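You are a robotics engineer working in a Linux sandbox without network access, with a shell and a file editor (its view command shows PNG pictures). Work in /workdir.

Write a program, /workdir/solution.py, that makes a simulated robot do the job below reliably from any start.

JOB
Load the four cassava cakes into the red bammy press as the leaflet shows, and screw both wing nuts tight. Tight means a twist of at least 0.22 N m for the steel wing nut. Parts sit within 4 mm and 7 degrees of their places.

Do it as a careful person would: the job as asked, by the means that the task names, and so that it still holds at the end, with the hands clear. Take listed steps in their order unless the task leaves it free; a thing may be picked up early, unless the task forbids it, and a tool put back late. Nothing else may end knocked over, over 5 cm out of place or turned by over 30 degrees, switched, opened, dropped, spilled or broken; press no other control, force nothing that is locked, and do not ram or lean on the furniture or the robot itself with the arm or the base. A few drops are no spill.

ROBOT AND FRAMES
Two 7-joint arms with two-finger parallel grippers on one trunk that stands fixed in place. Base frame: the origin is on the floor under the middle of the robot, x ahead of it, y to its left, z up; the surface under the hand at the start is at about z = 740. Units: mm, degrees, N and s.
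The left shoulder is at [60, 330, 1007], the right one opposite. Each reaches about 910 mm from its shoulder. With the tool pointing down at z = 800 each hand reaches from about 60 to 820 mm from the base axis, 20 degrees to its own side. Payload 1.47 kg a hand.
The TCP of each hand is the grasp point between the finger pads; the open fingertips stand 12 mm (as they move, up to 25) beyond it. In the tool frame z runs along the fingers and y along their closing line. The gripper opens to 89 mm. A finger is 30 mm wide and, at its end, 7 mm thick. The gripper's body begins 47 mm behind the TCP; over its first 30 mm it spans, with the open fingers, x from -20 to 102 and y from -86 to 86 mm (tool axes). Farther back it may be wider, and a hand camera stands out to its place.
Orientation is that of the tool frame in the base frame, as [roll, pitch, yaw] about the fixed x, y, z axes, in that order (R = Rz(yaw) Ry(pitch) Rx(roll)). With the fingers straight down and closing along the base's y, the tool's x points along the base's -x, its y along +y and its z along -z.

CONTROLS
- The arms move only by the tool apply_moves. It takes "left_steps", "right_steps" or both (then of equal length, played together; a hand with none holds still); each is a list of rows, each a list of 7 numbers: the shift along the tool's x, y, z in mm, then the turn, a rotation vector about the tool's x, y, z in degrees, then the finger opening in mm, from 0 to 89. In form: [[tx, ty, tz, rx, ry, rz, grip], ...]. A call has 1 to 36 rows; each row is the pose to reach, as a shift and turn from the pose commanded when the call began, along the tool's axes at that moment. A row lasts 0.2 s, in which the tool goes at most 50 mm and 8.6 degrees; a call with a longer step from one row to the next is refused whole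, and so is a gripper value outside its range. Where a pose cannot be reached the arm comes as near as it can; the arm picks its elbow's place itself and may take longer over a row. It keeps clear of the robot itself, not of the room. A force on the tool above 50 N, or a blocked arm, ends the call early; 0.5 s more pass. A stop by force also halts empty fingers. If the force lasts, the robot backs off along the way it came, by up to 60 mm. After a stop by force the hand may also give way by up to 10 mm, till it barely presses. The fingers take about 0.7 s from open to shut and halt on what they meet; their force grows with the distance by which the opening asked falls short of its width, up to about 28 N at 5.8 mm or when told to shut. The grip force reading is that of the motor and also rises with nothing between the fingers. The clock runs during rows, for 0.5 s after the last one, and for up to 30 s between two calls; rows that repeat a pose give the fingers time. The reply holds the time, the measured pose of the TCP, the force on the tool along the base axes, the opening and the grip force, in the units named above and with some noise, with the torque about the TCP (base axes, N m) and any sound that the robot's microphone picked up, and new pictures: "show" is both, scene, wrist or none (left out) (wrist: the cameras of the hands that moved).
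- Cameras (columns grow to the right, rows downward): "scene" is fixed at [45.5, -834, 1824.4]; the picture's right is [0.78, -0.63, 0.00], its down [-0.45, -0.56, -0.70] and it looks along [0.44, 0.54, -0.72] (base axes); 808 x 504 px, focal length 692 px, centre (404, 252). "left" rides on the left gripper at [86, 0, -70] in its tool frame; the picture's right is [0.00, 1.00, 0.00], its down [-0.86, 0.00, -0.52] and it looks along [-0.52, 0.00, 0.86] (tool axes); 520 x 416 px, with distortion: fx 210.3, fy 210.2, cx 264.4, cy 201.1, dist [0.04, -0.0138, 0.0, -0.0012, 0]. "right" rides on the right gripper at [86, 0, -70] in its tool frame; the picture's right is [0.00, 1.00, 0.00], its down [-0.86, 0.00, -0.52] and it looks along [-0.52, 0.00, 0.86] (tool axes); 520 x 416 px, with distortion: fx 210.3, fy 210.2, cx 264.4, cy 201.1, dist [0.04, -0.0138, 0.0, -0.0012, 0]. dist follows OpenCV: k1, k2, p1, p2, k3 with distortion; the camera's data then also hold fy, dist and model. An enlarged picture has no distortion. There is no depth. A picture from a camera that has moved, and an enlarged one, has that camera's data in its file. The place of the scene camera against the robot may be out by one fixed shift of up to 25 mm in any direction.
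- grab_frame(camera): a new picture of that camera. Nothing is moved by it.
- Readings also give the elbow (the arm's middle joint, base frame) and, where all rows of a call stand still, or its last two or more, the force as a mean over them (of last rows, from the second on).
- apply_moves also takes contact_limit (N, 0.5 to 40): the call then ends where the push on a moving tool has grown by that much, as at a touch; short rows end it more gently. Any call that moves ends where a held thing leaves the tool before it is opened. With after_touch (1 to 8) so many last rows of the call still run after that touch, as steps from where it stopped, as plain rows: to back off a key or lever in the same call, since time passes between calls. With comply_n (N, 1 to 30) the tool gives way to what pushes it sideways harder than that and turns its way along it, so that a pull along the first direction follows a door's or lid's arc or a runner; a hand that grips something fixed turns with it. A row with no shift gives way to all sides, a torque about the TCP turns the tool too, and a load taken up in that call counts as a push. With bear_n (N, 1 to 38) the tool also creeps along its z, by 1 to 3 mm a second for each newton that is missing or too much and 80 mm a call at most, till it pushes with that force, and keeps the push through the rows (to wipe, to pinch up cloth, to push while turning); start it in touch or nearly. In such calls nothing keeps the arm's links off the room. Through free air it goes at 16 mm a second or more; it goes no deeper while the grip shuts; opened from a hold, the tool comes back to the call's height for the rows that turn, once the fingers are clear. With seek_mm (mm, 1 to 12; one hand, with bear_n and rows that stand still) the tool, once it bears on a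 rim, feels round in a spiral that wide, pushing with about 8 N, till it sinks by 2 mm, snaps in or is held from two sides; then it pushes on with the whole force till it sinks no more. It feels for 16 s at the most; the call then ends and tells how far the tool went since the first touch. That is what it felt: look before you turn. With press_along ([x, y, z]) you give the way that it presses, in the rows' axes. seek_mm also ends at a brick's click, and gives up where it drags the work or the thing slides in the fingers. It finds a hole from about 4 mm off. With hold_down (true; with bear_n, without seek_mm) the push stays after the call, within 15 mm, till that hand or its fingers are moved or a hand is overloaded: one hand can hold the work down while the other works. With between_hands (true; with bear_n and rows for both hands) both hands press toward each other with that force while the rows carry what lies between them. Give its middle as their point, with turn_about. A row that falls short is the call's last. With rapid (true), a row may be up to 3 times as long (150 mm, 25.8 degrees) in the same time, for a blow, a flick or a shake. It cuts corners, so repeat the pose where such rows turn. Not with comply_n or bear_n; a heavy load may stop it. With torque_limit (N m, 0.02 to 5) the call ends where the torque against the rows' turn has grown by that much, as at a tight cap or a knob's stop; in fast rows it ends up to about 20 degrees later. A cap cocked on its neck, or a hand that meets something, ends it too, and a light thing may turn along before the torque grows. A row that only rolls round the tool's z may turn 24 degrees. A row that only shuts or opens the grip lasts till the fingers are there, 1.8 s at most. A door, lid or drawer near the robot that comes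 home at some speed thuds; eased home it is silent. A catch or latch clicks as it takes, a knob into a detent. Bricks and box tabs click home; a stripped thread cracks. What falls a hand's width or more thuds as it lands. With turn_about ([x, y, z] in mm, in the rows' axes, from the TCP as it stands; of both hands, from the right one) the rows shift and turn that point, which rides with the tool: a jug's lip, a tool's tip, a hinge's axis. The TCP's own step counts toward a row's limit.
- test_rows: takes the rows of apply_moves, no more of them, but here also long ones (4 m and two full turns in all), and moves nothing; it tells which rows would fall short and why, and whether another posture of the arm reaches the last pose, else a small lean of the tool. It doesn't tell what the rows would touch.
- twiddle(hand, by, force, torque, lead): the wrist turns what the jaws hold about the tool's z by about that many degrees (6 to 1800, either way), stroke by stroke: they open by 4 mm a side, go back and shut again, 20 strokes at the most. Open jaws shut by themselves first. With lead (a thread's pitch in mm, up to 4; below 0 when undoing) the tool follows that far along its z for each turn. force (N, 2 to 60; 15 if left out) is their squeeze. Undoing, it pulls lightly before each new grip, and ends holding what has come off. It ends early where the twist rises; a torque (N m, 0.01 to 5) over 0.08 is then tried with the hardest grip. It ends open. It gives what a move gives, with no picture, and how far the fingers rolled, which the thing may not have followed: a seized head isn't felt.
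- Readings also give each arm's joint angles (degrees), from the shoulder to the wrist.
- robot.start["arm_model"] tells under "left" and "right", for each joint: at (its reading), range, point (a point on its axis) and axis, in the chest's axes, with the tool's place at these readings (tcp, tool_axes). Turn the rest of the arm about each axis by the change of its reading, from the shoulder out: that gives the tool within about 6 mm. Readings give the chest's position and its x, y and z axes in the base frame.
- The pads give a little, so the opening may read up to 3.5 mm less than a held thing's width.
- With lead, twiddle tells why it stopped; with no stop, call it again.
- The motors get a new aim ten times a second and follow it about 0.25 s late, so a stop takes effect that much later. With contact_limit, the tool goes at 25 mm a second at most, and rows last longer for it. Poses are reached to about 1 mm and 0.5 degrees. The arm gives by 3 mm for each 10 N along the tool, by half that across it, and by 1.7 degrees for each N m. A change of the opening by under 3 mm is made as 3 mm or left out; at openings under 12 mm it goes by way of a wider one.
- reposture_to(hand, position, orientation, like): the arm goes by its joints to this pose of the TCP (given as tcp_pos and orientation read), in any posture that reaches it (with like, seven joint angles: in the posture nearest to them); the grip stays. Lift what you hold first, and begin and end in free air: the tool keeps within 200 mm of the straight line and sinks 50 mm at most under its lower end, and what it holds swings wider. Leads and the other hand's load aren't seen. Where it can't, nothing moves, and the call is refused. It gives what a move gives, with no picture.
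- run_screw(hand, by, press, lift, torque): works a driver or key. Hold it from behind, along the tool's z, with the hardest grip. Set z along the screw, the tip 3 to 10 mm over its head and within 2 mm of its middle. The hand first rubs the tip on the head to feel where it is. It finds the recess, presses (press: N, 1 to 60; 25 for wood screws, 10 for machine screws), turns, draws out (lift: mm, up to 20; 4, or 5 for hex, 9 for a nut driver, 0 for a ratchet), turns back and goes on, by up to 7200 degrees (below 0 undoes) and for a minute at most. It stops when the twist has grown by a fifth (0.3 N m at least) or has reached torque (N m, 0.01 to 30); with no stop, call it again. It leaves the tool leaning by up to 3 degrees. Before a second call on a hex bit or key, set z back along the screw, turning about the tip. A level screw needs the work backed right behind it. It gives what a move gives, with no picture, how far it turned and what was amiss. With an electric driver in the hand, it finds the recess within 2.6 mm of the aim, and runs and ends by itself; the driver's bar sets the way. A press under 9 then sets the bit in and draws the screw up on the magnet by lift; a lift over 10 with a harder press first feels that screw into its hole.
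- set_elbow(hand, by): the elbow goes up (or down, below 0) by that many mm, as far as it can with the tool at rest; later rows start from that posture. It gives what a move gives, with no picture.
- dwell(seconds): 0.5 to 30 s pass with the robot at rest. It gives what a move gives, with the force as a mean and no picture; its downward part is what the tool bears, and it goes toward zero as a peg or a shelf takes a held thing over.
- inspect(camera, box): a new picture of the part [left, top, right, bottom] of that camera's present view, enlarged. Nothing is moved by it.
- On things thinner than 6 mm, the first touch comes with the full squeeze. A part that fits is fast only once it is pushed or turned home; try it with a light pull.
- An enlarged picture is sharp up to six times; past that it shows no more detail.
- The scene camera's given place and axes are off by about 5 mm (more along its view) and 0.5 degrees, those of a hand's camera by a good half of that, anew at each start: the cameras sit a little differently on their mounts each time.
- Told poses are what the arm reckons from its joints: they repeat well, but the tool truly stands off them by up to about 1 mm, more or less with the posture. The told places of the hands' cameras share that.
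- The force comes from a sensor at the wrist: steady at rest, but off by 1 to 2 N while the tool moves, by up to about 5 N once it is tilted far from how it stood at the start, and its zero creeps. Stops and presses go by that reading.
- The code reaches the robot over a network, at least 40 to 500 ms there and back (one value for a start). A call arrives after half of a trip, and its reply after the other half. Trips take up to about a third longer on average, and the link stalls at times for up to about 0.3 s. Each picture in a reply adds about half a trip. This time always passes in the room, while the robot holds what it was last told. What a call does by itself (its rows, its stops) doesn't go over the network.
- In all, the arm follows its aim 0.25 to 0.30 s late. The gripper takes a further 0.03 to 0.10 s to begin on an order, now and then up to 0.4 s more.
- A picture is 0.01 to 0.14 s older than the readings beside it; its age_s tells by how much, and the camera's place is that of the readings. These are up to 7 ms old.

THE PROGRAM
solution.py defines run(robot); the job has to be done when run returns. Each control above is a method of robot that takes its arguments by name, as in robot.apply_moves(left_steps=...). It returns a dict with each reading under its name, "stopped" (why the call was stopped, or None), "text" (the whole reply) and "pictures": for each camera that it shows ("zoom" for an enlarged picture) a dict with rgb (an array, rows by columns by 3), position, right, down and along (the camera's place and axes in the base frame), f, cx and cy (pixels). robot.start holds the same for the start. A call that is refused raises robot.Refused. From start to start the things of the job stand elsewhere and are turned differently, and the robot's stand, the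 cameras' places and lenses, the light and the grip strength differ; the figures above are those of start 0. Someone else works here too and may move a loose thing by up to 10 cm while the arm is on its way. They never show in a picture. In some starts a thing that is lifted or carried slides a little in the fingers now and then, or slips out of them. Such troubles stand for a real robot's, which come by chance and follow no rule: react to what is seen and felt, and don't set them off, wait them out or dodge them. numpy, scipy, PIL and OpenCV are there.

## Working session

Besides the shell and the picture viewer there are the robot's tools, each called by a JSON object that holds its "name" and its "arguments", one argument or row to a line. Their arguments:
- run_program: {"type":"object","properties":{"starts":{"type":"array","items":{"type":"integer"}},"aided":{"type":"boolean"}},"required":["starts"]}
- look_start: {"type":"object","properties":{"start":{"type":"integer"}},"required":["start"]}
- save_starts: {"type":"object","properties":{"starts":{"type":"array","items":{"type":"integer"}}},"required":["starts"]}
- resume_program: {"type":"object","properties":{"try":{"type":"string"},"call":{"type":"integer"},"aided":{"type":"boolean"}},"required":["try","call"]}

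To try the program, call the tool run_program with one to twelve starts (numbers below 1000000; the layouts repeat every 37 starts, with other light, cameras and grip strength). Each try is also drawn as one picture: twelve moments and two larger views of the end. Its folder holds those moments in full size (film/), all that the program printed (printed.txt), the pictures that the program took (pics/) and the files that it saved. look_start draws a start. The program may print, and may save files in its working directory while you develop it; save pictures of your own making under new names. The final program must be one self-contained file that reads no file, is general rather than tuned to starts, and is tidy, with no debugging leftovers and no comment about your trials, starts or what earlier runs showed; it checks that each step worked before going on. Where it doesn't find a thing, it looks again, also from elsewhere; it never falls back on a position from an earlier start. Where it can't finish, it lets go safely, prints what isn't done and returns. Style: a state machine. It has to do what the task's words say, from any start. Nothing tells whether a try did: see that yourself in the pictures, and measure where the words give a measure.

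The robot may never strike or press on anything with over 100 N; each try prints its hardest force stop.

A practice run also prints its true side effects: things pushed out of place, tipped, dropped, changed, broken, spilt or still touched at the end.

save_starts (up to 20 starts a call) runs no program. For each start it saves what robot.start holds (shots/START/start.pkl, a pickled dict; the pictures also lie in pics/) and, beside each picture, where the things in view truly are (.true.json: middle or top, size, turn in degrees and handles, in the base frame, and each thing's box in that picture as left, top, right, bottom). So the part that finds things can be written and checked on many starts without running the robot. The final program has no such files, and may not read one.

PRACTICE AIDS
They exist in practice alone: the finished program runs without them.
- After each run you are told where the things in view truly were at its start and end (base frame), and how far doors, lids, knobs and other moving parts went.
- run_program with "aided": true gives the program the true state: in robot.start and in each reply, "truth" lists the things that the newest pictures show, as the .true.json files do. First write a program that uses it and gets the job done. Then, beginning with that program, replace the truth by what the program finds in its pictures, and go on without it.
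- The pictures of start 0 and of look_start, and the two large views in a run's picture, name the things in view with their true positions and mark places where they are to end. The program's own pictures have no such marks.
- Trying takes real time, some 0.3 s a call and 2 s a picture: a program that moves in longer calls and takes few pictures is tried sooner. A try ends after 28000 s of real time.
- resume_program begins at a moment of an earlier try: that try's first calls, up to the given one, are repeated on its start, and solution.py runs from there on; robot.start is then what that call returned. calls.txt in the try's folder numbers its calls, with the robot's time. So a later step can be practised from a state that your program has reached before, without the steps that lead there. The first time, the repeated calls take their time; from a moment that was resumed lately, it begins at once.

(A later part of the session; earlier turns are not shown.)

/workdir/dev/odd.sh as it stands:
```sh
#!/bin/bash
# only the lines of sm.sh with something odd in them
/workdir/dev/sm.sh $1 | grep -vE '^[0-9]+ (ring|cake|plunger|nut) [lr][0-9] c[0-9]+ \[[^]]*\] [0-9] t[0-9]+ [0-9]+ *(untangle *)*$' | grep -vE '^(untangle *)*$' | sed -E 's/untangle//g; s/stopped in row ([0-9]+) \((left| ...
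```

{"name": "run_program", "arguments": {
  "starts": [297,299,302,304,306,308,309,311,313,315,301,300],
  "aided": true
}}

```text
start 297: the program ran to its end; ended at 929 s after 446 calls; force stops 0; side effects: none; picture: runs/037_start297/film.png
truly, at the start (base frame, mm): press ring middle [460.0, 217.0, 758.0], turned 165.0 degrees; cassava cake middle [597.0, -437.0, 755.0], turned -111.0 degrees; wooden plunger middle [801.0, 112.0, 760.0], turned 154.0 degrees; press ring middle [640.0, 84.0, 758.0], turned -92.0 degrees; cassava cake middle [568.0, -512.0, 755.0], turned -111.0 degrees; wooden plunger middle [546.0, 30.0, 760.0], turned -106.0 degrees; press ring middle [723.0, 225.0, 758.0], turned -168.0 degrees; cassava cake middle [671.0, -466.0, 755.0], turned -111.0 degrees; wooden plunger middle [746.0, -169.0, 760.0], turned -75.0 degrees; press ring middle [538.0, 150.0, 758.0], turned 148.0 degrees; cassava cake middle [643.0, -540.0, 755.0], turned -111.0 degrees; wooden plunger middle [786.0, -303.0, 760.0], turned -119.0 degrees; press bar middle [487.0, -240.0, 749.0], turned 83.0 degrees; steel wing nut middle [750.0, 64.0, 749.0], turned -83.0 degrees; steel wing nut middle [725.0, -348.0, 751.0], turned -85.0 degrees
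truly, at the end (base frame, mm): press ring middle [664.0, -240.0, 778.0], turned 125.0 degrees; wooden plunger middle [666.0, -42.0, 802.0], turned 123.0 degrees; press ring middle [665.0, -42.0, 778.0], turned -105.0 degrees; wooden plunger middle [665.0, -240.0, 802.0], turned -137.0 degrees; press ring middle [665.0, -108.0, 778.0], turned 172.0 degrees; wooden plunger middle [664.0, -175.0, 802.0], turned -75.0 degrees; press ring middle [664.0, -175.0, 778.0], turned 105.0 degrees; wooden plunger middle [666.0, -108.0, 802.0], turned -99.0 degrees; press bar middle [664.0, -141.0, 831.0], turned 90.0 degrees; steel wing nut middle [750.0, 38.0, 748.0], turned -88.0 degrees; steel wing nut middle [664.0, -294.0, 858.0], turned -80.0 degrees; blue enamel tray middle [620.0, -489.0, 746.0], turned -111.0 degrees
Step 'carry' did not work out: stopped in row 5 (right hand): the held thing left the tool; the commanded pose is now the measured one
Step 'carry' did not work out: stopped in row 5 (right hand): the held thing left the tool; the commanded pose is now the measured one
Step 'fetch' did not work out: the fingers missed the nut
Step 'fetch' did not work out: the fingers missed the nut
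Step 'fetch' did not work out: the fingers missed the nut
Step 'fetch' did not work out: the fingers missed the nut
Step 'fetch' did not work out: the fingers missed the nut
Step 'fetch' did not work out: the fingers missed the nut
Step 'fetch' did not work out: the fingers missed the nut
Step 'fetch' did not work out: the fingers missed the nut
Step 'fetch' did not work out: the fingers missed the nut
Not done: nut 2 is not in its place; nut 1 is not tight; nut 2 is not tight.
real 881 711 calls 446

start 299: the program ran to its end; ended at 1102 s after 456 calls; force stops 0; side effects: none; picture: runs/037_start299/film.png
truly, at the start (base frame, mm): press ring middle [480.0, 267.0, 758.0], turned 132.0 degrees; cassava cake middle [550.0, -336.0, 755.0], turned -84.0 degrees; wooden plunger middle [676.0, 87.0, 760.0], turned -75.0 degrees; press ring middle [563.0, 172.0, 758.0], turned -3.0 degrees; cassava cake middle [558.0, -416.0, 755.0], turned -84.0 degrees; wooden plunger middle [723.0, -27.0, 760.0], turned -61.0 degrees; press ring middle [605.0, 254.0, 758.0], turned 123.0 degrees; cassava cake middle [630.0, -328.0, 755.0], turned -84.0 degrees; wooden plunger middle [675.0, -95.0, 760.0], turned -78.0 degrees; press ring middle [764.0, 204.0, 758.0], turned -33.0 degrees; cassava cake middle [638.0, -408.0, 755.0], turned -84.0 degrees; wooden plunger middle [679.0, -198.0, 760.0], turned -78.0 degrees; press bar middle [473.0, 5.0, 749.0], turned -72.0 degrees; steel wing nut middle [826.0, 305.0, 749.0], turned -84.0 degrees; steel wing nut middle [737.0, -274.0, 751.0], turned -75.0 degrees; blue enamel tray middle [594.0, -372.0, 746.0], turned -84.0 degrees
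truly, at the end (base frame, mm): press ring middle [594.0, 28.0, 778.0], turned 112.0 degrees; cassava cake middle [594.0, -37.0, 771.0], turned -55.0 degrees; wooden plunger middle [595.0, 29.0, 802.0], turned -83.0 degrees; press ring middle [593.0, -38.0, 778.0], turned -23.0 degrees; wooden plunger middle [593.0, -38.0, 802.0], turned -63.0 degrees; press ring middle [593.0, -103.0, 778.0], turned 86.0 degrees; cassava cake middle [591.0, -171.0, 771.0], turned -51.0 degrees; wooden plunger middle [592.0, -169.0, 802.0], turned -78.0 degrees; press ring middle [592.0, -170.0, 778.0], turned -66.0 degrees; cassava cake middle [593.0, -104.0, 771.0], turned -74.0 degrees; wooden plunger middle [593.0, -102.0, 802.0], turned -68.0 degrees; press bar middle [594.0, -71.0, 831.0], turned -90.0 degrees; steel wing nut middle [593.0, 82.0, 851.0], turned -73.0 degrees; steel wing nut middle [593.0, -224.0, 851.0], turned 26.0 degrees; leaflet middle [892.0, -71.0, 873.0], turned -90.0 degrees; blue enamel tray middle [594.0, -372.0, 746.0], turned -84.0 degrees
Step 'carry' did not work out: stopped in row 7 (left hand): the held thing left the tool; the commanded pose is now the measured one
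The press is loaded and both nuts are tight.
real 1089 967 calls 456

start 302: the program ran to its end; ended at 985 s after 432 calls; force stops 0; side effects: none; picture: runs/037_start302/film.png
truly, at the start (base frame, mm): press ring middle [373.0, 29.0, 758.0], turned 83.0 degrees; cassava cake middle [620.0, -506.0, 755.0], turned -99.0 degrees; wooden plunger middle [821.0, 106.0, 760.0], turned 81.0 degrees; press ring middle [608.0, 23.0, 758.0], turned -157.0 degrees; cassava cake middle [607.0, -585.0, 755.0], turned -99.0 degrees; wooden plunger middle [664.0, -310.0, 760.0], turned -77.0 degrees; press ring middle [594.0, 246.0, 758.0], turned -137.0 degrees; cassava cake middle [699.0, -519.0, 755.0], turned -99.0 degrees; wooden plunger middle [714.0, -135.0, 760.0], turned -65.0 degrees; press ring middle [685.0, 68.0, 758.0], turned 16.0 degrees; cassava cake middle [686.0, -598.0, 755.0], turned -99.0 degrees; wooden plunger middle [677.0, -55.0, 760.0], turned -94.0 degrees; press bar middle [467.0, -306.0, 749.0], turned 111.0 degrees; steel wing nut middle [486.0, -147.0, 749.0], turned -169.0 degrees; steel wing nut middle [717.0, -405.0, 751.0], turned -93.0 degrees
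truly, at the end (base frame, mm): press ring middle [592.0, -245.0, 778.0], turned 44.0 degrees; cassava cake middle [594.0, -113.0, 771.0], turned -58.0 degrees; wooden plunger middle [591.0, -244.0, 802.0], turned 52.0 degrees; press ring middle [593.0, -311.0, 778.0], turned 177.0 degrees; cassava cake middle [594.0, -180.0, 771.0], turned -62.0 degrees; wooden plunger middle [593.0, -114.0, 802.0], turned -58.0 degrees; press ring middle [593.0, -114.0, 778.0], turned -167.0 degrees; cassava cake middle [594.0, -311.0, 771.0], turned -74.0 degrees; wooden plunger middle [592.0, -178.0, 802.0], turned -64.0 degrees; press ring middle [593.0, -179.0, 778.0], turned -4.0 degrees; cassava cake middle [594.0, -245.0, 771.0], turned -66.0 degrees; wooden plunger middle [594.0, -310.0, 802.0], turned -114.0 degrees; press bar middle [593.0, -212.0, 831.0], turned 90.0 degrees; steel wing nut middle [593.0, -59.0, 851.0], turned 43.0 degrees; steel wing nut middle [593.0, -365.0, 852.0], turned 123.0 degrees; leaflet middle [892.0, -212.0, 873.0], turned -90.0 degrees
The press is loaded and both nuts are tight.
real 972 879 calls 432

start 304: the program ran to its end; ended at 957 s after 473 calls; force stops 0; side effects: none; picture: runs/037_start304/film.png
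truly, at the start (base frame, mm): press ring middle [582.0, -53.0, 758.0], turned 59.0 degrees; cassava cake middle [649.0, -390.0, 755.0], turned -104.0 degrees; wooden plunger middle [813.0, 178.0, 760.0], turned -4.0 degrees; press ring middle [562.0, 116.0, 758.0], turned -162.0 degrees; cassava cake middle [629.0, -468.0, 755.0], turned -104.0 degrees; wooden plunger middle [800.0, -70.0, 760.0], turned -86.0 degrees; press ring middle [582.0, 266.0, 758.0], turned -15.0 degrees; cassava cake middle [726.0, -410.0, 755.0], turned -104.0 degrees; wooden plunger middle [464.0, -270.0, 760.0], turned -17.0 degrees; press ring middle [676.0, 127.0, 758.0], turned -124.0 degrees; cassava cake middle [707.0, -487.0, 755.0], turned -104.0 degrees; wooden plunger middle [734.0, -255.0, 760.0], turned -78.0 degrees; press bar middle [486.0, -99.0, 749.0], turned -53.0 degrees; steel wing nut middle [778.0, 58.0, 749.0], turned -128.0 degrees; steel wing nut middle [786.0, -329.0, 751.0], turned -89.0 degrees; blue enamel tray middle [678.0, -439.0, 746.0], turned -104.0 degrees
truly, at the end (base frame, mm): press ring middle [663.0, -239.0, 778.0], turned 18.0 degrees; cassava cake middle [663.0, -172.0, 771.0], turned -92.0 degrees; wooden plunger middle [663.0, -109.0, 802.0], turned -23.0 degrees; press ring middle [664.0, -174.0, 778.0], turned 169.0 degrees; wooden plunger middle [663.0, -240.0, 802.0], turned -126.0 degrees; press ring middle [663.0, -108.0, 778.0], turned -25.0 degrees; cassava cake middle [664.0, -107.0, 771.0], turned -86.0 degrees; wooden plunger middle [665.0, -173.0, 802.0], turned -6.0 degrees; press ring middle [664.0, -42.0, 778.0], turned -144.0 degrees; wooden plunger middle [665.0, -42.0, 802.0], turned -58.0 degrees; press bar middle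 [664.0, -142.0, 831.0], turned -90.0 degrees; steel wing nut middle [664.0, -294.0, 851.0], turned -89.0 degrees; steel wing nut middle [664.0, 12.0, 851.0], turned -115.0 degrees; leaflet middle [962.0, -141.0, 873.0], turned -90.0 degrees
The press is loaded and both nuts are tight.
real 984 867 calls 473

start 306: the program ran to its end; ended at 1014 s after 444 calls; force stops 0; side effects: none; picture: runs/037_start306/film.png
truly, at the start (base frame, mm): press ring middle [574.0, -19.0, 758.0], turned 105.0 degrees; cassava cake middle [551.0, -500.0, 755.0], turned -90.0 degrees; wooden plunger middle [735.0, -90.0, 760.0], turned -85.0 degrees; press ring middle [540.0, 117.0, 758.0], turned 165.0 degrees; cassava cake middle [551.0, -580.0, 755.0], turned -90.0 degrees; wooden plunger middle [781.0, -161.0, 760.0], turned -115.0 degrees; press ring middle [749.0, 189.0, 758.0], turned -51.0 degrees; cassava cake middle [631.0, -500.0, 755.0], turned -90.0 degrees; wooden plunger middle [754.0, -238.0, 760.0], turned -81.0 degrees; press ring middle [791.0, 17.0, 758.0], turned -78.0 degrees; cassava cake middle [631.0, -580.0, 755.0], turned -90.0 degrees; wooden plunger middle [769.0, -325.0, 760.0], turned -90.0 degrees; press bar middle [484.0, -138.0, 749.0], turned -57.0 degrees; steel wing nut middle [628.0, 148.0, 749.0], turned 72.0 degrees; steel wing nut middle [778.0, -400.0, 751.0], turned -123.0 degrees
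truly, at the end (base frame, mm): press ring middle [665.0, -245.0, 778.0], turned 85.0 degrees; wooden plunger middle [666.0, -245.0, 802.0], turned -94.0 degrees; press ring middle [663.0, -311.0, 778.0], turned 125.0 degrees; wooden plunger middle [664.0, -179.0, 802.0], turned -134.0 degrees; press ring middle [663.0, -112.0, 778.0], turned -82.0 degrees; wooden plunger middle [664.0, -111.0, 802.0], turned -71.0 degrees; press ring middle [664.0, -179.0, 778.0], turned -158.0 degrees; wooden plunger middle [663.0, -311.0, 802.0], turned -91.0 degrees; press bar middle [664.0, -212.0, 831.0], turned -90.0 degrees; steel wing nut middle [664.0, -59.0, 852.0], turned -171.0 degrees; steel wing nut middle [664.0, -365.0, 851.0], turned -170.0 degrees; leaflet middle [962.0, -212.0, 873.0], turned -90.0 degrees
Step 'fetch' did not work out: the fingers missed the cake
The press is loaded and both nuts are tight.
real 1007 877 calls 444

start 308: the program ran to its end; ended at 1151 s after 494 calls; force stops 0; side effects: none; picture: runs/037_start308/film.png
truly, at the start (base frame, mm): press ring middle [463.0, 174.0, 758.0], turned 41.0 degrees; cassava cake middle [529.0, -509.0, 755.0], turned -109.0 degrees; wooden plunger middle [664.0, -49.0, 760.0], turned -81.0 degrees; press ring middle [441.0, 62.0, 758.0], turned -56.0 degrees; cassava cake middle [504.0, -585.0, 755.0], turned -109.0 degrees; wooden plunger middle [675.0, -151.0, 760.0], turned -62.0 degrees; press ring middle [666.0, 145.0, 758.0], turned -111.0 degrees; cassava cake middle [605.0, -534.0, 755.0], turned -109.0 degrees; wooden plunger middle [721.0, -240.0, 760.0], turned -70.0 degrees; press ring middle [626.0, 40.0, 758.0], turned -43.0 degrees; cassava cake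 middle [579.0, -610.0, 755.0], turned -109.0 degrees; wooden plunger middle [669.0, -313.0, 760.0], turned -78.0 degrees; press bar middle [465.0, -233.0, 749.0], turned -100.0 degrees; steel wing nut middle [717.0, -4.0, 749.0], turned 65.0 degrees; steel wing nut middle [718.0, -396.0, 751.0], turned -82.0 degrees
truly, at the end (base frame, mm): press ring middle [593.0, -245.0, 778.0], turned 0.0 degrees; wooden plunger middle [594.0, -179.0, 802.0], turned -90.0 degrees; press ring middle [594.0, -179.0, 778.0], turned -86.0 degrees; wooden plunger middle [594.0, -311.0, 802.0], turned -82.0 degrees; press ring middle [591.0, -114.0, 778.0], turned -120.0 degrees; wooden plunger middle [590.0, -114.0, 802.0], turned -60.0 degrees; press ring middle [593.0, -311.0, 778.0], turned -73.0 degrees; wooden plunger middle [593.0, -244.0, 802.0], turned -67.0 degrees; press bar middle [593.0, -211.0, 831.0], turned -90.0 degrees; steel wing nut middle [593.0, -365.0, 852.0], turned -123.0 degrees; steel wing nut middle [593.0, -59.0, 851.0], turned -178.0 degrees; leaflet middle [892.0, -212.0, 873.0], turned -90.0 degrees
Step 'fetch' did not work out: the fingers missed the nut
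The press is loaded and both nuts are tight.
real 1184 1019 calls 494

start 309: the program ran to its end; ended at 1105 s after 482 calls; force stops 0; side effects: none; picture: runs/037_start309/film.png
truly, at the start (base frame, mm): press ring middle [553.0, 128.0, 758.0], turned 90.0 degrees; cassava cake middle [695.0, -472.0, 755.0], turned -73.0 degrees; wooden plunger middle [764.0, 28.0, 760.0], turned 131.0 degrees; press ring middle [707.0, 274.0, 758.0], turned 65.0 degrees; cassava cake middle [718.0, -549.0, 755.0], turned -73.0 degrees; wooden plunger middle [748.0, 179.0, 760.0], turned 32.0 degrees; press ring middle [611.0, 208.0, 758.0], turned 18.0 degrees; cassava cake middle [771.0, -449.0, 755.0], turned -73.0 degrees; wooden plunger middle [781.0, -100.0, 760.0], turned -74.0 degrees; press ring middle [677.0, 69.0, 758.0], turned 77.0 degrees; cassava cake middle [795.0, -525.0, 755.0], turned -73.0 degrees; wooden plunger middle [743.0, -236.0, 760.0], turned -112.0 degrees; press bar middle [532.0, -153.0, 749.0], turned -89.0 degrees; steel wing nut middle [854.0, 146.0, 749.0], turned 38.0 degrees; steel wing nut middle [779.0, -326.0, 751.0], turned -90.0 degrees
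truly, at the end (base frame, mm): press ring middle [663.0, -175.0, 778.0], turned 60.0 degrees; cassava cake middle [664.0, -42.0, 771.0], turned -39.0 degrees; wooden plunger middle [663.0, -110.0, 802.0], turned 122.0 degrees; press ring middle [664.0, -43.0, 778.0], turned 45.0 degrees; cassava cake middle [664.0, -241.0, 771.0], turned -38.0 degrees; wooden plunger middle [664.0, -44.0, 802.0], turned 12.0 degrees; press ring middle [663.0, -240.0, 778.0], turned -71.0 degrees; cassava cake middle [665.0, -109.0, 771.0], turned -36.0 degrees; wooden plunger middle [663.0, -175.0, 802.0], turned -84.0 degrees; press ring middle [663.0, -109.0, 778.0], turned 88.0 degrees; cassava cake middle [665.0, -174.0, 771.0], turned -62.0 degrees; wooden plunger middle [663.0, -240.0, 802.0], turned -112.0 degrees; press bar middle [663.0, -141.0, 831.0], turned -90.0 degrees; steel wing nut middle [664.0, 12.0, 851.0], turned 161.0 degrees; steel wing nut middle [664.0, -294.0, 852.0], turned 109.0 degrees; leaflet middle [961.0, -139.0, 873.0], turned -90.0 degrees
Step 'fetch' did not work out: the fingers missed the ring
The press is loaded and both nuts are tight.
real 1070 931 calls 482

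start 311: the program ran to its end; ended at 975 s after 448 calls; force stops 0; side effects: none; picture: runs/037_start311/film.png
truly, at the start (base frame, mm): press ring middle [528.0, 76.0, 758.0], turned 132.0 degrees; cassava cake middle [599.0, -589.0, 755.0], turned -115.0 degrees; wooden plunger middle [530.0, -78.0, 760.0], turned 97.0 degrees; press ring middle [603.0, 32.0, 758.0], turned -97.0 degrees; cassava cake middle [564.0, -661.0, 755.0], turned -115.0 degrees; wooden plunger middle [702.0, 74.0, 760.0], turned 50.0 degrees; press ring middle [792.0, 121.0, 758.0], turned -175.0 degrees; cassava cake middle [671.0, -623.0, 755.0], turned -115.0 degrees; wooden plunger middle [724.0, -343.0, 760.0], turned -87.0 degrees; press ring middle [691.0, -87.0, 758.0], turned -115.0 degrees; cassava cake middle [637.0, -695.0, 755.0], turned -115.0 degrees; wooden plunger middle [663.0, -390.0, 760.0], turned -117.0 degrees; press bar middle [447.0, -274.0, 749.0], turned -96.0 degrees; steel wing nut middle [659.0, -163.0, 749.0], turned 64.0 degrees; steel wing nut middle [683.0, -467.0, 751.0], turned -77.0 degrees
truly, at the end (base frame, mm): press ring middle [593.0, -250.0, 778.0], turned 103.0 degrees; wooden plunger middle [595.0, -381.0, 802.0], turned 66.0 degrees; press ring middle [594.0, -316.0, 778.0], turned -127.0 degrees; wooden plunger middle [594.0, -250.0, 802.0], turned 50.0 degrees; press ring middle [592.0, -184.0, 778.0], turned -165.0 degrees; wooden plunger middle [595.0, -317.0, 802.0], turned -87.0 degrees; press ring middle [594.0, -382.0, 778.0], turned -146.0 degrees; wooden plunger middle [593.0, -183.0, 802.0], turned -98.0 degrees; press bar middle [593.0, -283.0, 831.0], turned -90.0 degrees; steel wing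 nut middle [593.0, -130.0, 851.0], turned -21.0 degrees; steel wing nut middle [593.0, -436.0, 851.0], turned -9.0 degrees; leaflet middle [892.0, -283.0, 873.0], turned -90.0 degrees
The press is loaded and both nuts are tight.
real 967 831 calls 448

start 313: the program ran to its end; ended at 1008 s after 461 calls; force stops 0; side effects: none; picture: runs/037_start313/film.png
truly, at the start (base frame, mm): press ring middle [710.0, 321.0, 758.0], turned 110.0 degrees; cassava cake middle [504.0, -376.0, 755.0], turned -124.0 degrees; wooden plunger middle [569.0, 94.0, 760.0], turned -120.0 degrees; press ring middle [655.0, 185.0, 758.0], turned -64.0 degrees; cassava cake middle [459.0, -442.0, 755.0], turned -124.0 degrees; wooden plunger middle [645.0, 67.0, 760.0], turned 145.0 degrees; press ring middle [748.0, 244.0, 758.0], turned 138.0 degrees; cassava cake middle [570.0, -421.0, 755.0], turned -124.0 degrees; wooden plunger middle [664.0, -202.0, 760.0], turned -102.0 degrees; press ring middle [452.0, 48.0, 758.0], turned 125.0 degrees; cassava cake middle [525.0, -487.0, 755.0], turned -124.0 degrees; wooden plunger middle [702.0, -261.0, 760.0], turned -91.0 degrees; press bar middle [412.0, -185.0, 749.0], turned -116.0 degrees; steel wing nut middle [507.0, 264.0, 749.0], turned -31.0 degrees; steel wing nut middle [685.0, -329.0, 749.0], turned 128.0 degrees
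truly, at the end (base frame, mm): press ring middle [593.0, -175.0, 778.0], turned 72.0 degrees; cassava cake middle [592.0, -175.0, 771.0], turned -118.0 degrees; wooden plunger middle [593.0, -242.0, 802.0], turned -150.0 degrees; press ring middle [592.0, -42.0, 778.0], turned -84.0 degrees; wooden plunger middle [593.0, -108.0, 802.0], turned 134.0 degrees; press ring middle [593.0, -109.0, 778.0], turned 108.0 degrees; cassava cake middle [592.0, -241.0, 771.0], turned -96.0 degrees; wooden plunger middle [593.0, -42.0, 802.0], turned -82.0 degrees; press ring middle [593.0, -241.0, 778.0], turned 95.0 degrees; wooden plunger middle [594.0, -176.0, 802.0], turned -81.0 degrees; press bar middle [592.0, -142.0, 831.0], turned -90.0 degrees; steel wing nut middle [593.0, 12.0, 851.0], turned 89.0 degrees; steel wing nut middle [593.0, -294.0, 852.0], turned -12.0 degrees; leaflet middle [892.0, -141.0, 873.0], turned -90.0 degrees; blue enamel tray middle [514.0, -431.0, 746.0], turned -124.0 degrees
The press is loaded and both nuts are tight.
real 1007 884 calls 461

start 315: the program ran to its end; ended at 1044 s after 478 calls; force stops 0; side effects: none; picture: runs/037_start315/film.png
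truly, at the start (base frame, mm): press ring middle [469.0, 89.0, 758.0], turned 125.0 degrees; cassava cake middle [604.0, -401.0, 755.0], turned -58.0 degrees; wooden plunger middle [726.0, 69.0, 760.0], turned -142.0 degrees; press ring middle [432.0, 170.0, 758.0], turned 104.0 degrees; cassava cake middle [647.0, -468.0, 755.0], turned -58.0 degrees; wooden plunger middle [727.0, -47.0, 760.0], turned -113.0 degrees; press ring middle [664.0, 232.0, 758.0], turned 172.0 degrees; cassava cake middle [672.0, -358.0, 755.0], turned -58.0 degrees; wooden plunger middle [756.0, -126.0, 760.0], turned -85.0 degrees; press ring middle [602.0, 121.0, 758.0], turned -101.0 degrees; cassava cake middle [715.0, -426.0, 755.0], turned -58.0 degrees; wooden plunger middle [435.0, -325.0, 760.0], turned -106.0 degrees; press bar middle [528.0, -106.0, 749.0], turned -90.0 degrees; steel wing nut middle [762.0, 174.0, 749.0], turned -82.0 degrees; steel wing nut middle [723.0, -251.0, 749.0], turned 140.0 degrees
truly, at the end (base frame, mm): press ring middle [630.0, -139.0, 778.0], turned 95.0 degrees; wooden plunger middle [630.0, -8.0, 802.0], turned -152.0 degrees; press ring middle [629.0, -205.0, 778.0], turned 69.0 degrees; wooden plunger middle [630.0, -73.0, 802.0], turned -112.0 degrees; press ring middle [629.0, -8.0, 778.0], turned 153.0 degrees; cassava cake middle [630.0, -7.0, 771.0], turned -23.0 degrees; wooden plunger middle [630.0, -140.0, 802.0], turned -84.0 degrees; press ring middle [629.0, -73.0, 778.0], turned -110.0 degrees; cassava cake middle [629.0, -205.0, 771.0], turned -18.0 degrees; wooden plunger middle [630.0, -206.0, 802.0], turned -96.0 degrees; press bar middle [628.0, -105.0, 831.0], turned -90.0 degrees; steel wing nut middle [628.0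, 47.0, 851.0], turned -151.0 degrees; steel wing nut middle [628.0, -259.0, 851.0], turned 161.0 degrees; leaflet middle [927.0, -106.0, 873.0], turned -90.0 degrees; blue enamel tray middle [659.0, -413.0, 746.0], turned -58.0 degrees
The press is loaded and both nuts are tight.
real 1073 936 calls 478

start 301: the program ran to its end; ended at 1119 s after 474 calls; force stops 0; side effects: none; picture: runs/037_start301/film.png
truly, at the start (base frame, mm): press ring middle [676.0, 221.0, 758.0], turned -105.0 degrees; cassava cake middle [628.0, -384.0, 755.0], turned -116.0 degrees; wooden plunger middle [627.0, 286.0, 760.0], turned -138.0 degrees; press ring middle [651.0, 88.0, 758.0], turned 52.0 degrees; cassava cake middle [593.0, -456.0, 755.0], turned -116.0 degrees; wooden plunger middle [775.0, 67.0, 760.0], turned -129.0 degrees; press ring middle [725.0, 125.0, 758.0], turned 136.0 degrees; cassava cake middle [700.0, -418.0, 755.0], turned -116.0 degrees; wooden plunger middle [759.0, -19.0, 760.0], turned -80.0 degrees; press ring middle [455.0, 233.0, 758.0], turned -39.0 degrees; cassava cake middle [665.0, -491.0, 755.0], turned -116.0 degrees; wooden plunger middle [735.0, -276.0, 760.0], turned -98.0 degrees; press bar middle [531.0, -95.0, 749.0], turned -88.0 degrees; steel wing nut middle [616.0, 166.0, 749.0], turned 62.0 degrees; steel wing nut middle [767.0, -341.0, 751.0], turned -91.0 degrees
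truly, at the end (base frame, mm): press ring middle [664.0, -43.0, 778.0], turned -127.0 degrees; cassava cake middle [664.0, -44.0, 771.0], turned -86.0 degrees; wooden plunger middle [665.0, -43.0, 802.0], turned -159.0 degrees; press ring middle [663.0, -174.0, 778.0], turned 45.0 degrees; wooden plunger middle [662.0, -109.0, 802.0], turned -147.0 degrees; press ring middle [663.0, -109.0, 778.0], turned 103.0 degrees; cassava cake middle [664.0, -242.0, 771.0], turned -97.0 degrees; wooden plunger middle [664.0, -242.0, 802.0], turned -110.0 degrees; press ring middle [664.0, -241.0, 778.0], turned -89.0 degrees; wooden plunger middle [663.0, -174.0, 802.0], turned -89.0 degrees; press bar middle [664.0, -141.0, 831.0], turned -90.0 degrees; steel wing nut middle [664.0, 12.0, 851.0], turned 143.0 degrees; steel wing nut middle [664.0, -294.0, 852.0], turned -38.0 degrees; leaflet middle [962.0, -141.0, 873.0], turned -90.0 degrees
Step 'fetch' did not work out: the fingers missed the ring
The press is loaded and both nuts are tight.
real 1093 957 calls 474

start 300: the program ran to its end; ended at 986 s after 463 calls; force stops 0; side effects: none; picture: runs/037_start300/film.png
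truly, at the start (base frame, mm): press ring middle [674.0, 148.0, 758.0], turned -150.0 degrees; cassava cake middle [614.0, -441.0, 755.0], turned -106.0 degrees; wooden plunger middle [703.0, -32.0, 760.0], turned -105.0 degrees; press ring middle [597.0, 107.0, 758.0], turned 2.0 degrees; cassava cake middle [592.0, -518.0, 755.0], turned -106.0 degrees; wooden plunger middle [791.0, 86.0, 760.0], turned -172.0 degrees; press ring middle [756.0, 187.0, 758.0], turned 34.0 degrees; cassava cake middle [691.0, -463.0, 755.0], turned -106.0 degrees; wooden plunger middle [535.0, -327.0, 760.0], turned 44.0 degrees; press ring middle [658.0, 42.0, 758.0], turned -111.0 degrees; cassava cake middle [669.0, -540.0, 755.0], turned -106.0 degrees; wooden plunger middle [439.0, -351.0, 760.0], turned 64.0 degrees; press bar middle [482.0, -95.0, 749.0], turned -88.0 degrees; steel wing nut middle [539.0, 183.0, 749.0], turned -160.0 degrees; steel wing nut middle [752.0, -376.0, 751.0], turned -67.0 degrees
truly, at the end (base frame, mm): press ring middle [629.0, -78.0, 778.0], turned -171.0 degrees; cassava cake middle [628.0, -277.0, 771.0], turned -89.0 degrees; wooden plunger middle [629.0, -78.0, 802.0], turned -105.0 degrees; press ring middle [629.0, -276.0, 778.0], turned -38.0 degrees; wooden plunger middle [630.0, -145.0, 802.0], turned 169.0 degrees; press ring middle [629.0, -145.0, 778.0], turned 4.0 degrees; cassava cake middle [628.0, -145.0, 771.0], turned -76.0 degrees; wooden plunger middle [629.0, -209.0, 802.0], turned 55.0 degrees; press ring middle [628.0, -209.0, 778.0], turned -131.0 degrees; wooden plunger middle [629.0, -275.0, 802.0], turned 73.0 degrees; press bar middle [628.0, -176.0, 831.0], turned -90.0 degrees; steel wing nut middle [628.0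, -24.0, 851.0], turned 72.0 degrees; steel wing nut middle [628.0, -330.0, 851.0], turned 23.0 degrees; leaflet middle [927.0, -177.0, 873.0], turned -90.0 degrees; blue enamel tray middle [641.0, -491.0, 746.0], turned -106.0 degrees
The press is loaded and both nuts are tight.
real 1011 870 calls 463
```

```bash
cd /workdir && dev/odd.sh 037 | head -80
```

```text
== /workdir/runs/037_start297
36 missing [] 
36 ring l3 c15 [642 83 758 ] 0 t10 10 pick@39:[-4, 2, 0] 
69 ring r1 c14 [541 149 758 ] 0 t0 0 pick@73:[-3, 0, 0] @77 TROUBLE LEFT r5; SEARCH@79 slot@81:ring0,0.0 slot@81:ring1,0.0 
81 missing [] 
81 ring r1 c13 [534 136 758 ] 0 t0 0 @87 TROUBLE LEFT r5; SEARCH@89 slot@91:ring0,0.0 slot@91:ring1,0.0 
91 missing [] 
104 ring r0 c13 [461 216 758 ] 0 t0 0 tgt@111:0.9,[2.0, -1.6, -0.4] 
137 cake r3 c17 [670 -465 755 ] 0 t0 0 slot@154:cake3,0.75 NUDGE@154 @157 nudged: height -1.8; 
159 cake r2 c16 [567 -511 755 ] 0 t0 0 slot@177:cake2,0.71 NUDGE@177 @182 nudged: height -1.3; 
256 bar r0 c18 [487 -238 749 ] 0 t0 0 @259 stud 0.93 30 [ 1.31 -1.3 -0. ]; @260 stud 0.92 71 [ 1.2 -1.65 -0. ]; @271 wiggled: off [ 0.2 -0.28 -2.21]; 
289 nut lN c221 [748 65 749] 90 t30 50 @295 TROUBLE the fingers missed the nut; SEARCH@297 slot@299:nut1,0.42 
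299 missing [] 
299 nut lN c396 [748 61 749] 90 t10 10 @304 TROUBLE the fingers missed the nut; SEARCH@306 slot@308:nut1,0.0 
308 missing [] 
308 nut lN c407 [752 60 749] 88 t10 10 @314 TROUBLE the fingers missed the nut; SEARCH@316 slot@318:nut1,0.45 
318 missing [] 
318 nut lN c447 [756 57 749] 91 t10 10 @323 TROUBLE the fingers missed the nut; SEARCH@325 slot@327:nut1,0.0 
327 missing [] 
327 nut lN c505 [760 52 749] 90 t20 20 @332 TROUBLE the fingers missed the nut; SEARCH@334 slot@338:nut1,0.0 
338 missing [] 
338 nut lN c548 [759 49 749] 89 t20 20 @343 TROUBLE the fingers missed the nut; SEARCH@345 slot@347:nut1,0.0 
347 missing [] 
347 nut lN c459 [755 49 749] 90 t10 10 @354 TROUBLE the fingers missed the nut; SEARCH@356 slot@360:nut1,0.0 
360 missing [] 
360 nut lN c531 [755 40 748] 88 t30 30 @365 TROUBLE the fingers missed the nut; SEARCH@367 slot@370:nut1,0.62 
370 missing [] 
390 missing [] 
390 nut lN c574 [758 45 748] 90 t30 30 pick@395:[-7, -4, 0] @399 TROUBLE the fingers missed the nut; SEARCH@401 slot@404:nut1,0.0 
404 missing [] 
423 missing [] 
443 missing []
== /workdir/runs/037_start299
35 missing [] 
35 ring l2 c13 [561 173 758 ] 0 t0 0 pick@37:[2, -4, 0] 
93 cake r3 c16 [558 -415 755 ] 0 t0 0 tgt@104:0.86,[-0.1, 2.6, 0.4] 
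111 cake r2 c16 [549 -336 755 ] 0 t0 0 tgt@120:0.87,[0.0, 2.5, 0.2] 
126 cake r0 c16 [629 -328 755 ] 0 t0 0 tgt@136:0.96,[0.7, 2.1, 0.6] slot@142:cake0,0.47 NUDGE@142 @145 nudged: height 15.3; @148 nudged: height 15.9; @151 nudged: height -0.5; 
153 cake r1 c17 [637 -408 755 ] 0 t0 0 tgt@163:0.88,[0.8, 2.2, 0.5] 
212 plunger l3 c19 [677 81 760 ] 0 t10 10 pick@215:[0, 0, 0]False 
215 plunger l3 c20 [733 79 760 ] 0 t10 10 tgt@223:0.84,[-0.2, -2.4, 0.4] 
228 bar r0 c18 [472 5 749 ] 0 t0 0 @231 stud 1.0 20 [0.19 2.48 0. ]; @232 stud 0.97 39 [ 0.7 -2.9 -0. ]; @245 wiggled: off [ 0.03 -0.11 -1.6 ]; slot@248:bar0,0.7 
264 nut lN c75 [826 302 748] 93 t20 42 @272 TROUBLE LEFT r7; SEARCH@274 slot@276:nut1,0.0 
276 missing [] 
276 nut lN c159 [786 293 747] 123 t30 58 held@285:0.89,[-1, 1, 3],33.7 @287 set down: left -0.1; 
290 nut l1 c4 [630 232 751 ] 0 t0 0 tgt@298:0.82,[0.4, -2.1, -0.1] turn@339:1135/1129F turn@370:1090/1085F turn@400:991/986F turn@432:1008/1293T turn@442:122/1083T turn@452:25/942T REVIEW@454 slot@456:bar0,0.73
== /workdir/runs/037_start300
36 missing [] 
94 cake r1 c16 [591 -518 755 ] 0 t0 0 slot@116:cake1,0.83 
231 bar r0 c19 [482 -96 749 ] 0 t0 0 @235 stud 1.0 28 [-0.15 0.51 0. ]; @236 stud 0.96 70 [-0.06 1.34 -0. ]; lowered:@248[0.9, -0.2, 2.7] @250 wiggled: off [0.12 0.17 2.56]; 
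266 nut lN c43 [539 182 749] 90 t5 58 held@277:0.87,[-1, 1, 0],27.4 @279 set down: left -0.8; 
282 nut l1 c5 [544 151 751 ] 0 t0 0 lowered:@296[0.2, -0.5, 2.1] sought:@297[0.5, 1.4, 0.1] turn@334:1059/1053F turn@364:1122/1121F turn@389:772/767F turn@410:647/641F turn@432:467/705T turn@449:342/1073T turn@459:25/1196T REVIEW@461 slot@463:bar0,0.72
== /workdir/runs/037_start301
35 missing [] 
35 ring l2 c19 [726 124 758 ] 0 t20 20 @43 TROUBLE the fingers missed the ring; SEARCH@45 slot@47:ring0,0.0 slot@47:ring1,0.38 slot@47:ring2,0.49 slot@47:ring3,0.3 
47 missing [] 
74 ring r0 c17 [457 231 758 ] 0 t0 0 tgt@86:0.97,[0.6, 2.1, -0.3] 
94 ring r1 c21 [650 86 758 ] 0 t10 10 tgt@103:0.9,[0.2, 2.2, -0.2] 
180 plunger l3 c20 [627 284 760 ] 0 t10 10 tgt@188:0.73,[0.1, -2.2, 0.3] 
233 bar r0 c20 [531 -96 749 ] 0 t0 0 @235 stud 1.0 20 [-0.33 2.06 0. ]; @236 stud 0.93 70 [-0.39 1.9 -0. ]; @250 wiggled: off [-0.12 -0.08 -2. ]; 
268 nut lN c124 [613 162 749] 95 t5 59 
271 nut lN c39 [616 163 748] 91 t5 58 held@279:0.84,[-2, 1, 2],26.2 @281 set down: left 0.1; 
284 nut l1 c10 [606 161 751 ] 0 t0 0 turn@327:951/946F turn@362:997/992F turn@390:789/784F turn@421:776/771F turn@448:712/706F turn@459:25/205T turn@469:24/751T REVIEW@471 slot@474:bar0,0.7
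== /workdir/runs/037_start302
33 missing [] 
221 bar r0 c20 [467 -306 749 ] 0 t0 0 @224 stud 1.0 32 [ 1.32 -0.71 0. ]; @225 stud 0.89 44 [ 1.28 -1.74 -0. ]; @239 wiggled: off [ 0.03 -0.18 -0.72]; 
242 nut r0 c4 [719 -404 751 ] 0 t5 5 held@249:0.82,[-1, 1, 3],0.5 
256 nut rN c38 [486 -145 748] 91 t5 58 held@263:0.92,[1, 0, 2],24.7 @265 set down: left 0.1; 
268 nut l1 c1 [417 -125 751 ] 0 t0 0 lowered:@281[-0.0, -0.5, 1.5] sought:@282[0.3, -0.0, -2.2] turn@313:992/987F turn@339:916/924F turn@372:1025/1019F turn@401:1077/1072F turn@418:368/428T turn@428:25/992T REVIEW@430
== /workdir/runs/037_start304
34 missing [] 
93 cake r3 c16 [629 -468 755 ] 0 t0 0 tgt@104:0.86,[0.9, 2.0, 0.4] 
225 bar r0 c19 [486 -99 749 ] 0 t0 0 @229 stud 0.56 32 [1.29 0.9 0. ]; @230 stud 0.9 59 [ 1.27 -2.43 -0. ]; @245 wiggled: off [ 0.05 -0.15 -2.1 ]; 
260 nut lN c65 [776 56 749] 88 t20 42 held@269:0.81,[1, 1, 0],28.9 @271 set down: left -0.1; 
274 nut r0 c4 [480 33 751 ] 0 t0 0 turn@318:702/697F turn@355:1116/1111F turn@387:915/910F turn@419:972/967F turn@432:257/251F turn@442:179/174F turn@460:257/307T turn@469:38/928T REVIEW@471 slot@473:bar0,0.74
== /workdir/runs/037_start306
34 missing [] 
111 cake r3 c16 [552 -500 755 ] 0 t0 0 @122 TROUBLE the fingers missed the cake; SEARCH@124 tgt@126:0.0,[0.0, 0.0, 0.0] slot@126:cake0,0.0 tgt@126:0.0,[0.0, 0.0, 0.0] slot@126:cake1,0.0 tgt@126:0.0,[0.0, 0.0, 0.0] slot@126:cake3,0.0 
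126 missing [] 
141 cake r1 c16 [631 -580 755 ] 0 t0 0 held@150:0.95,[0, 1, 6],0.5 
```

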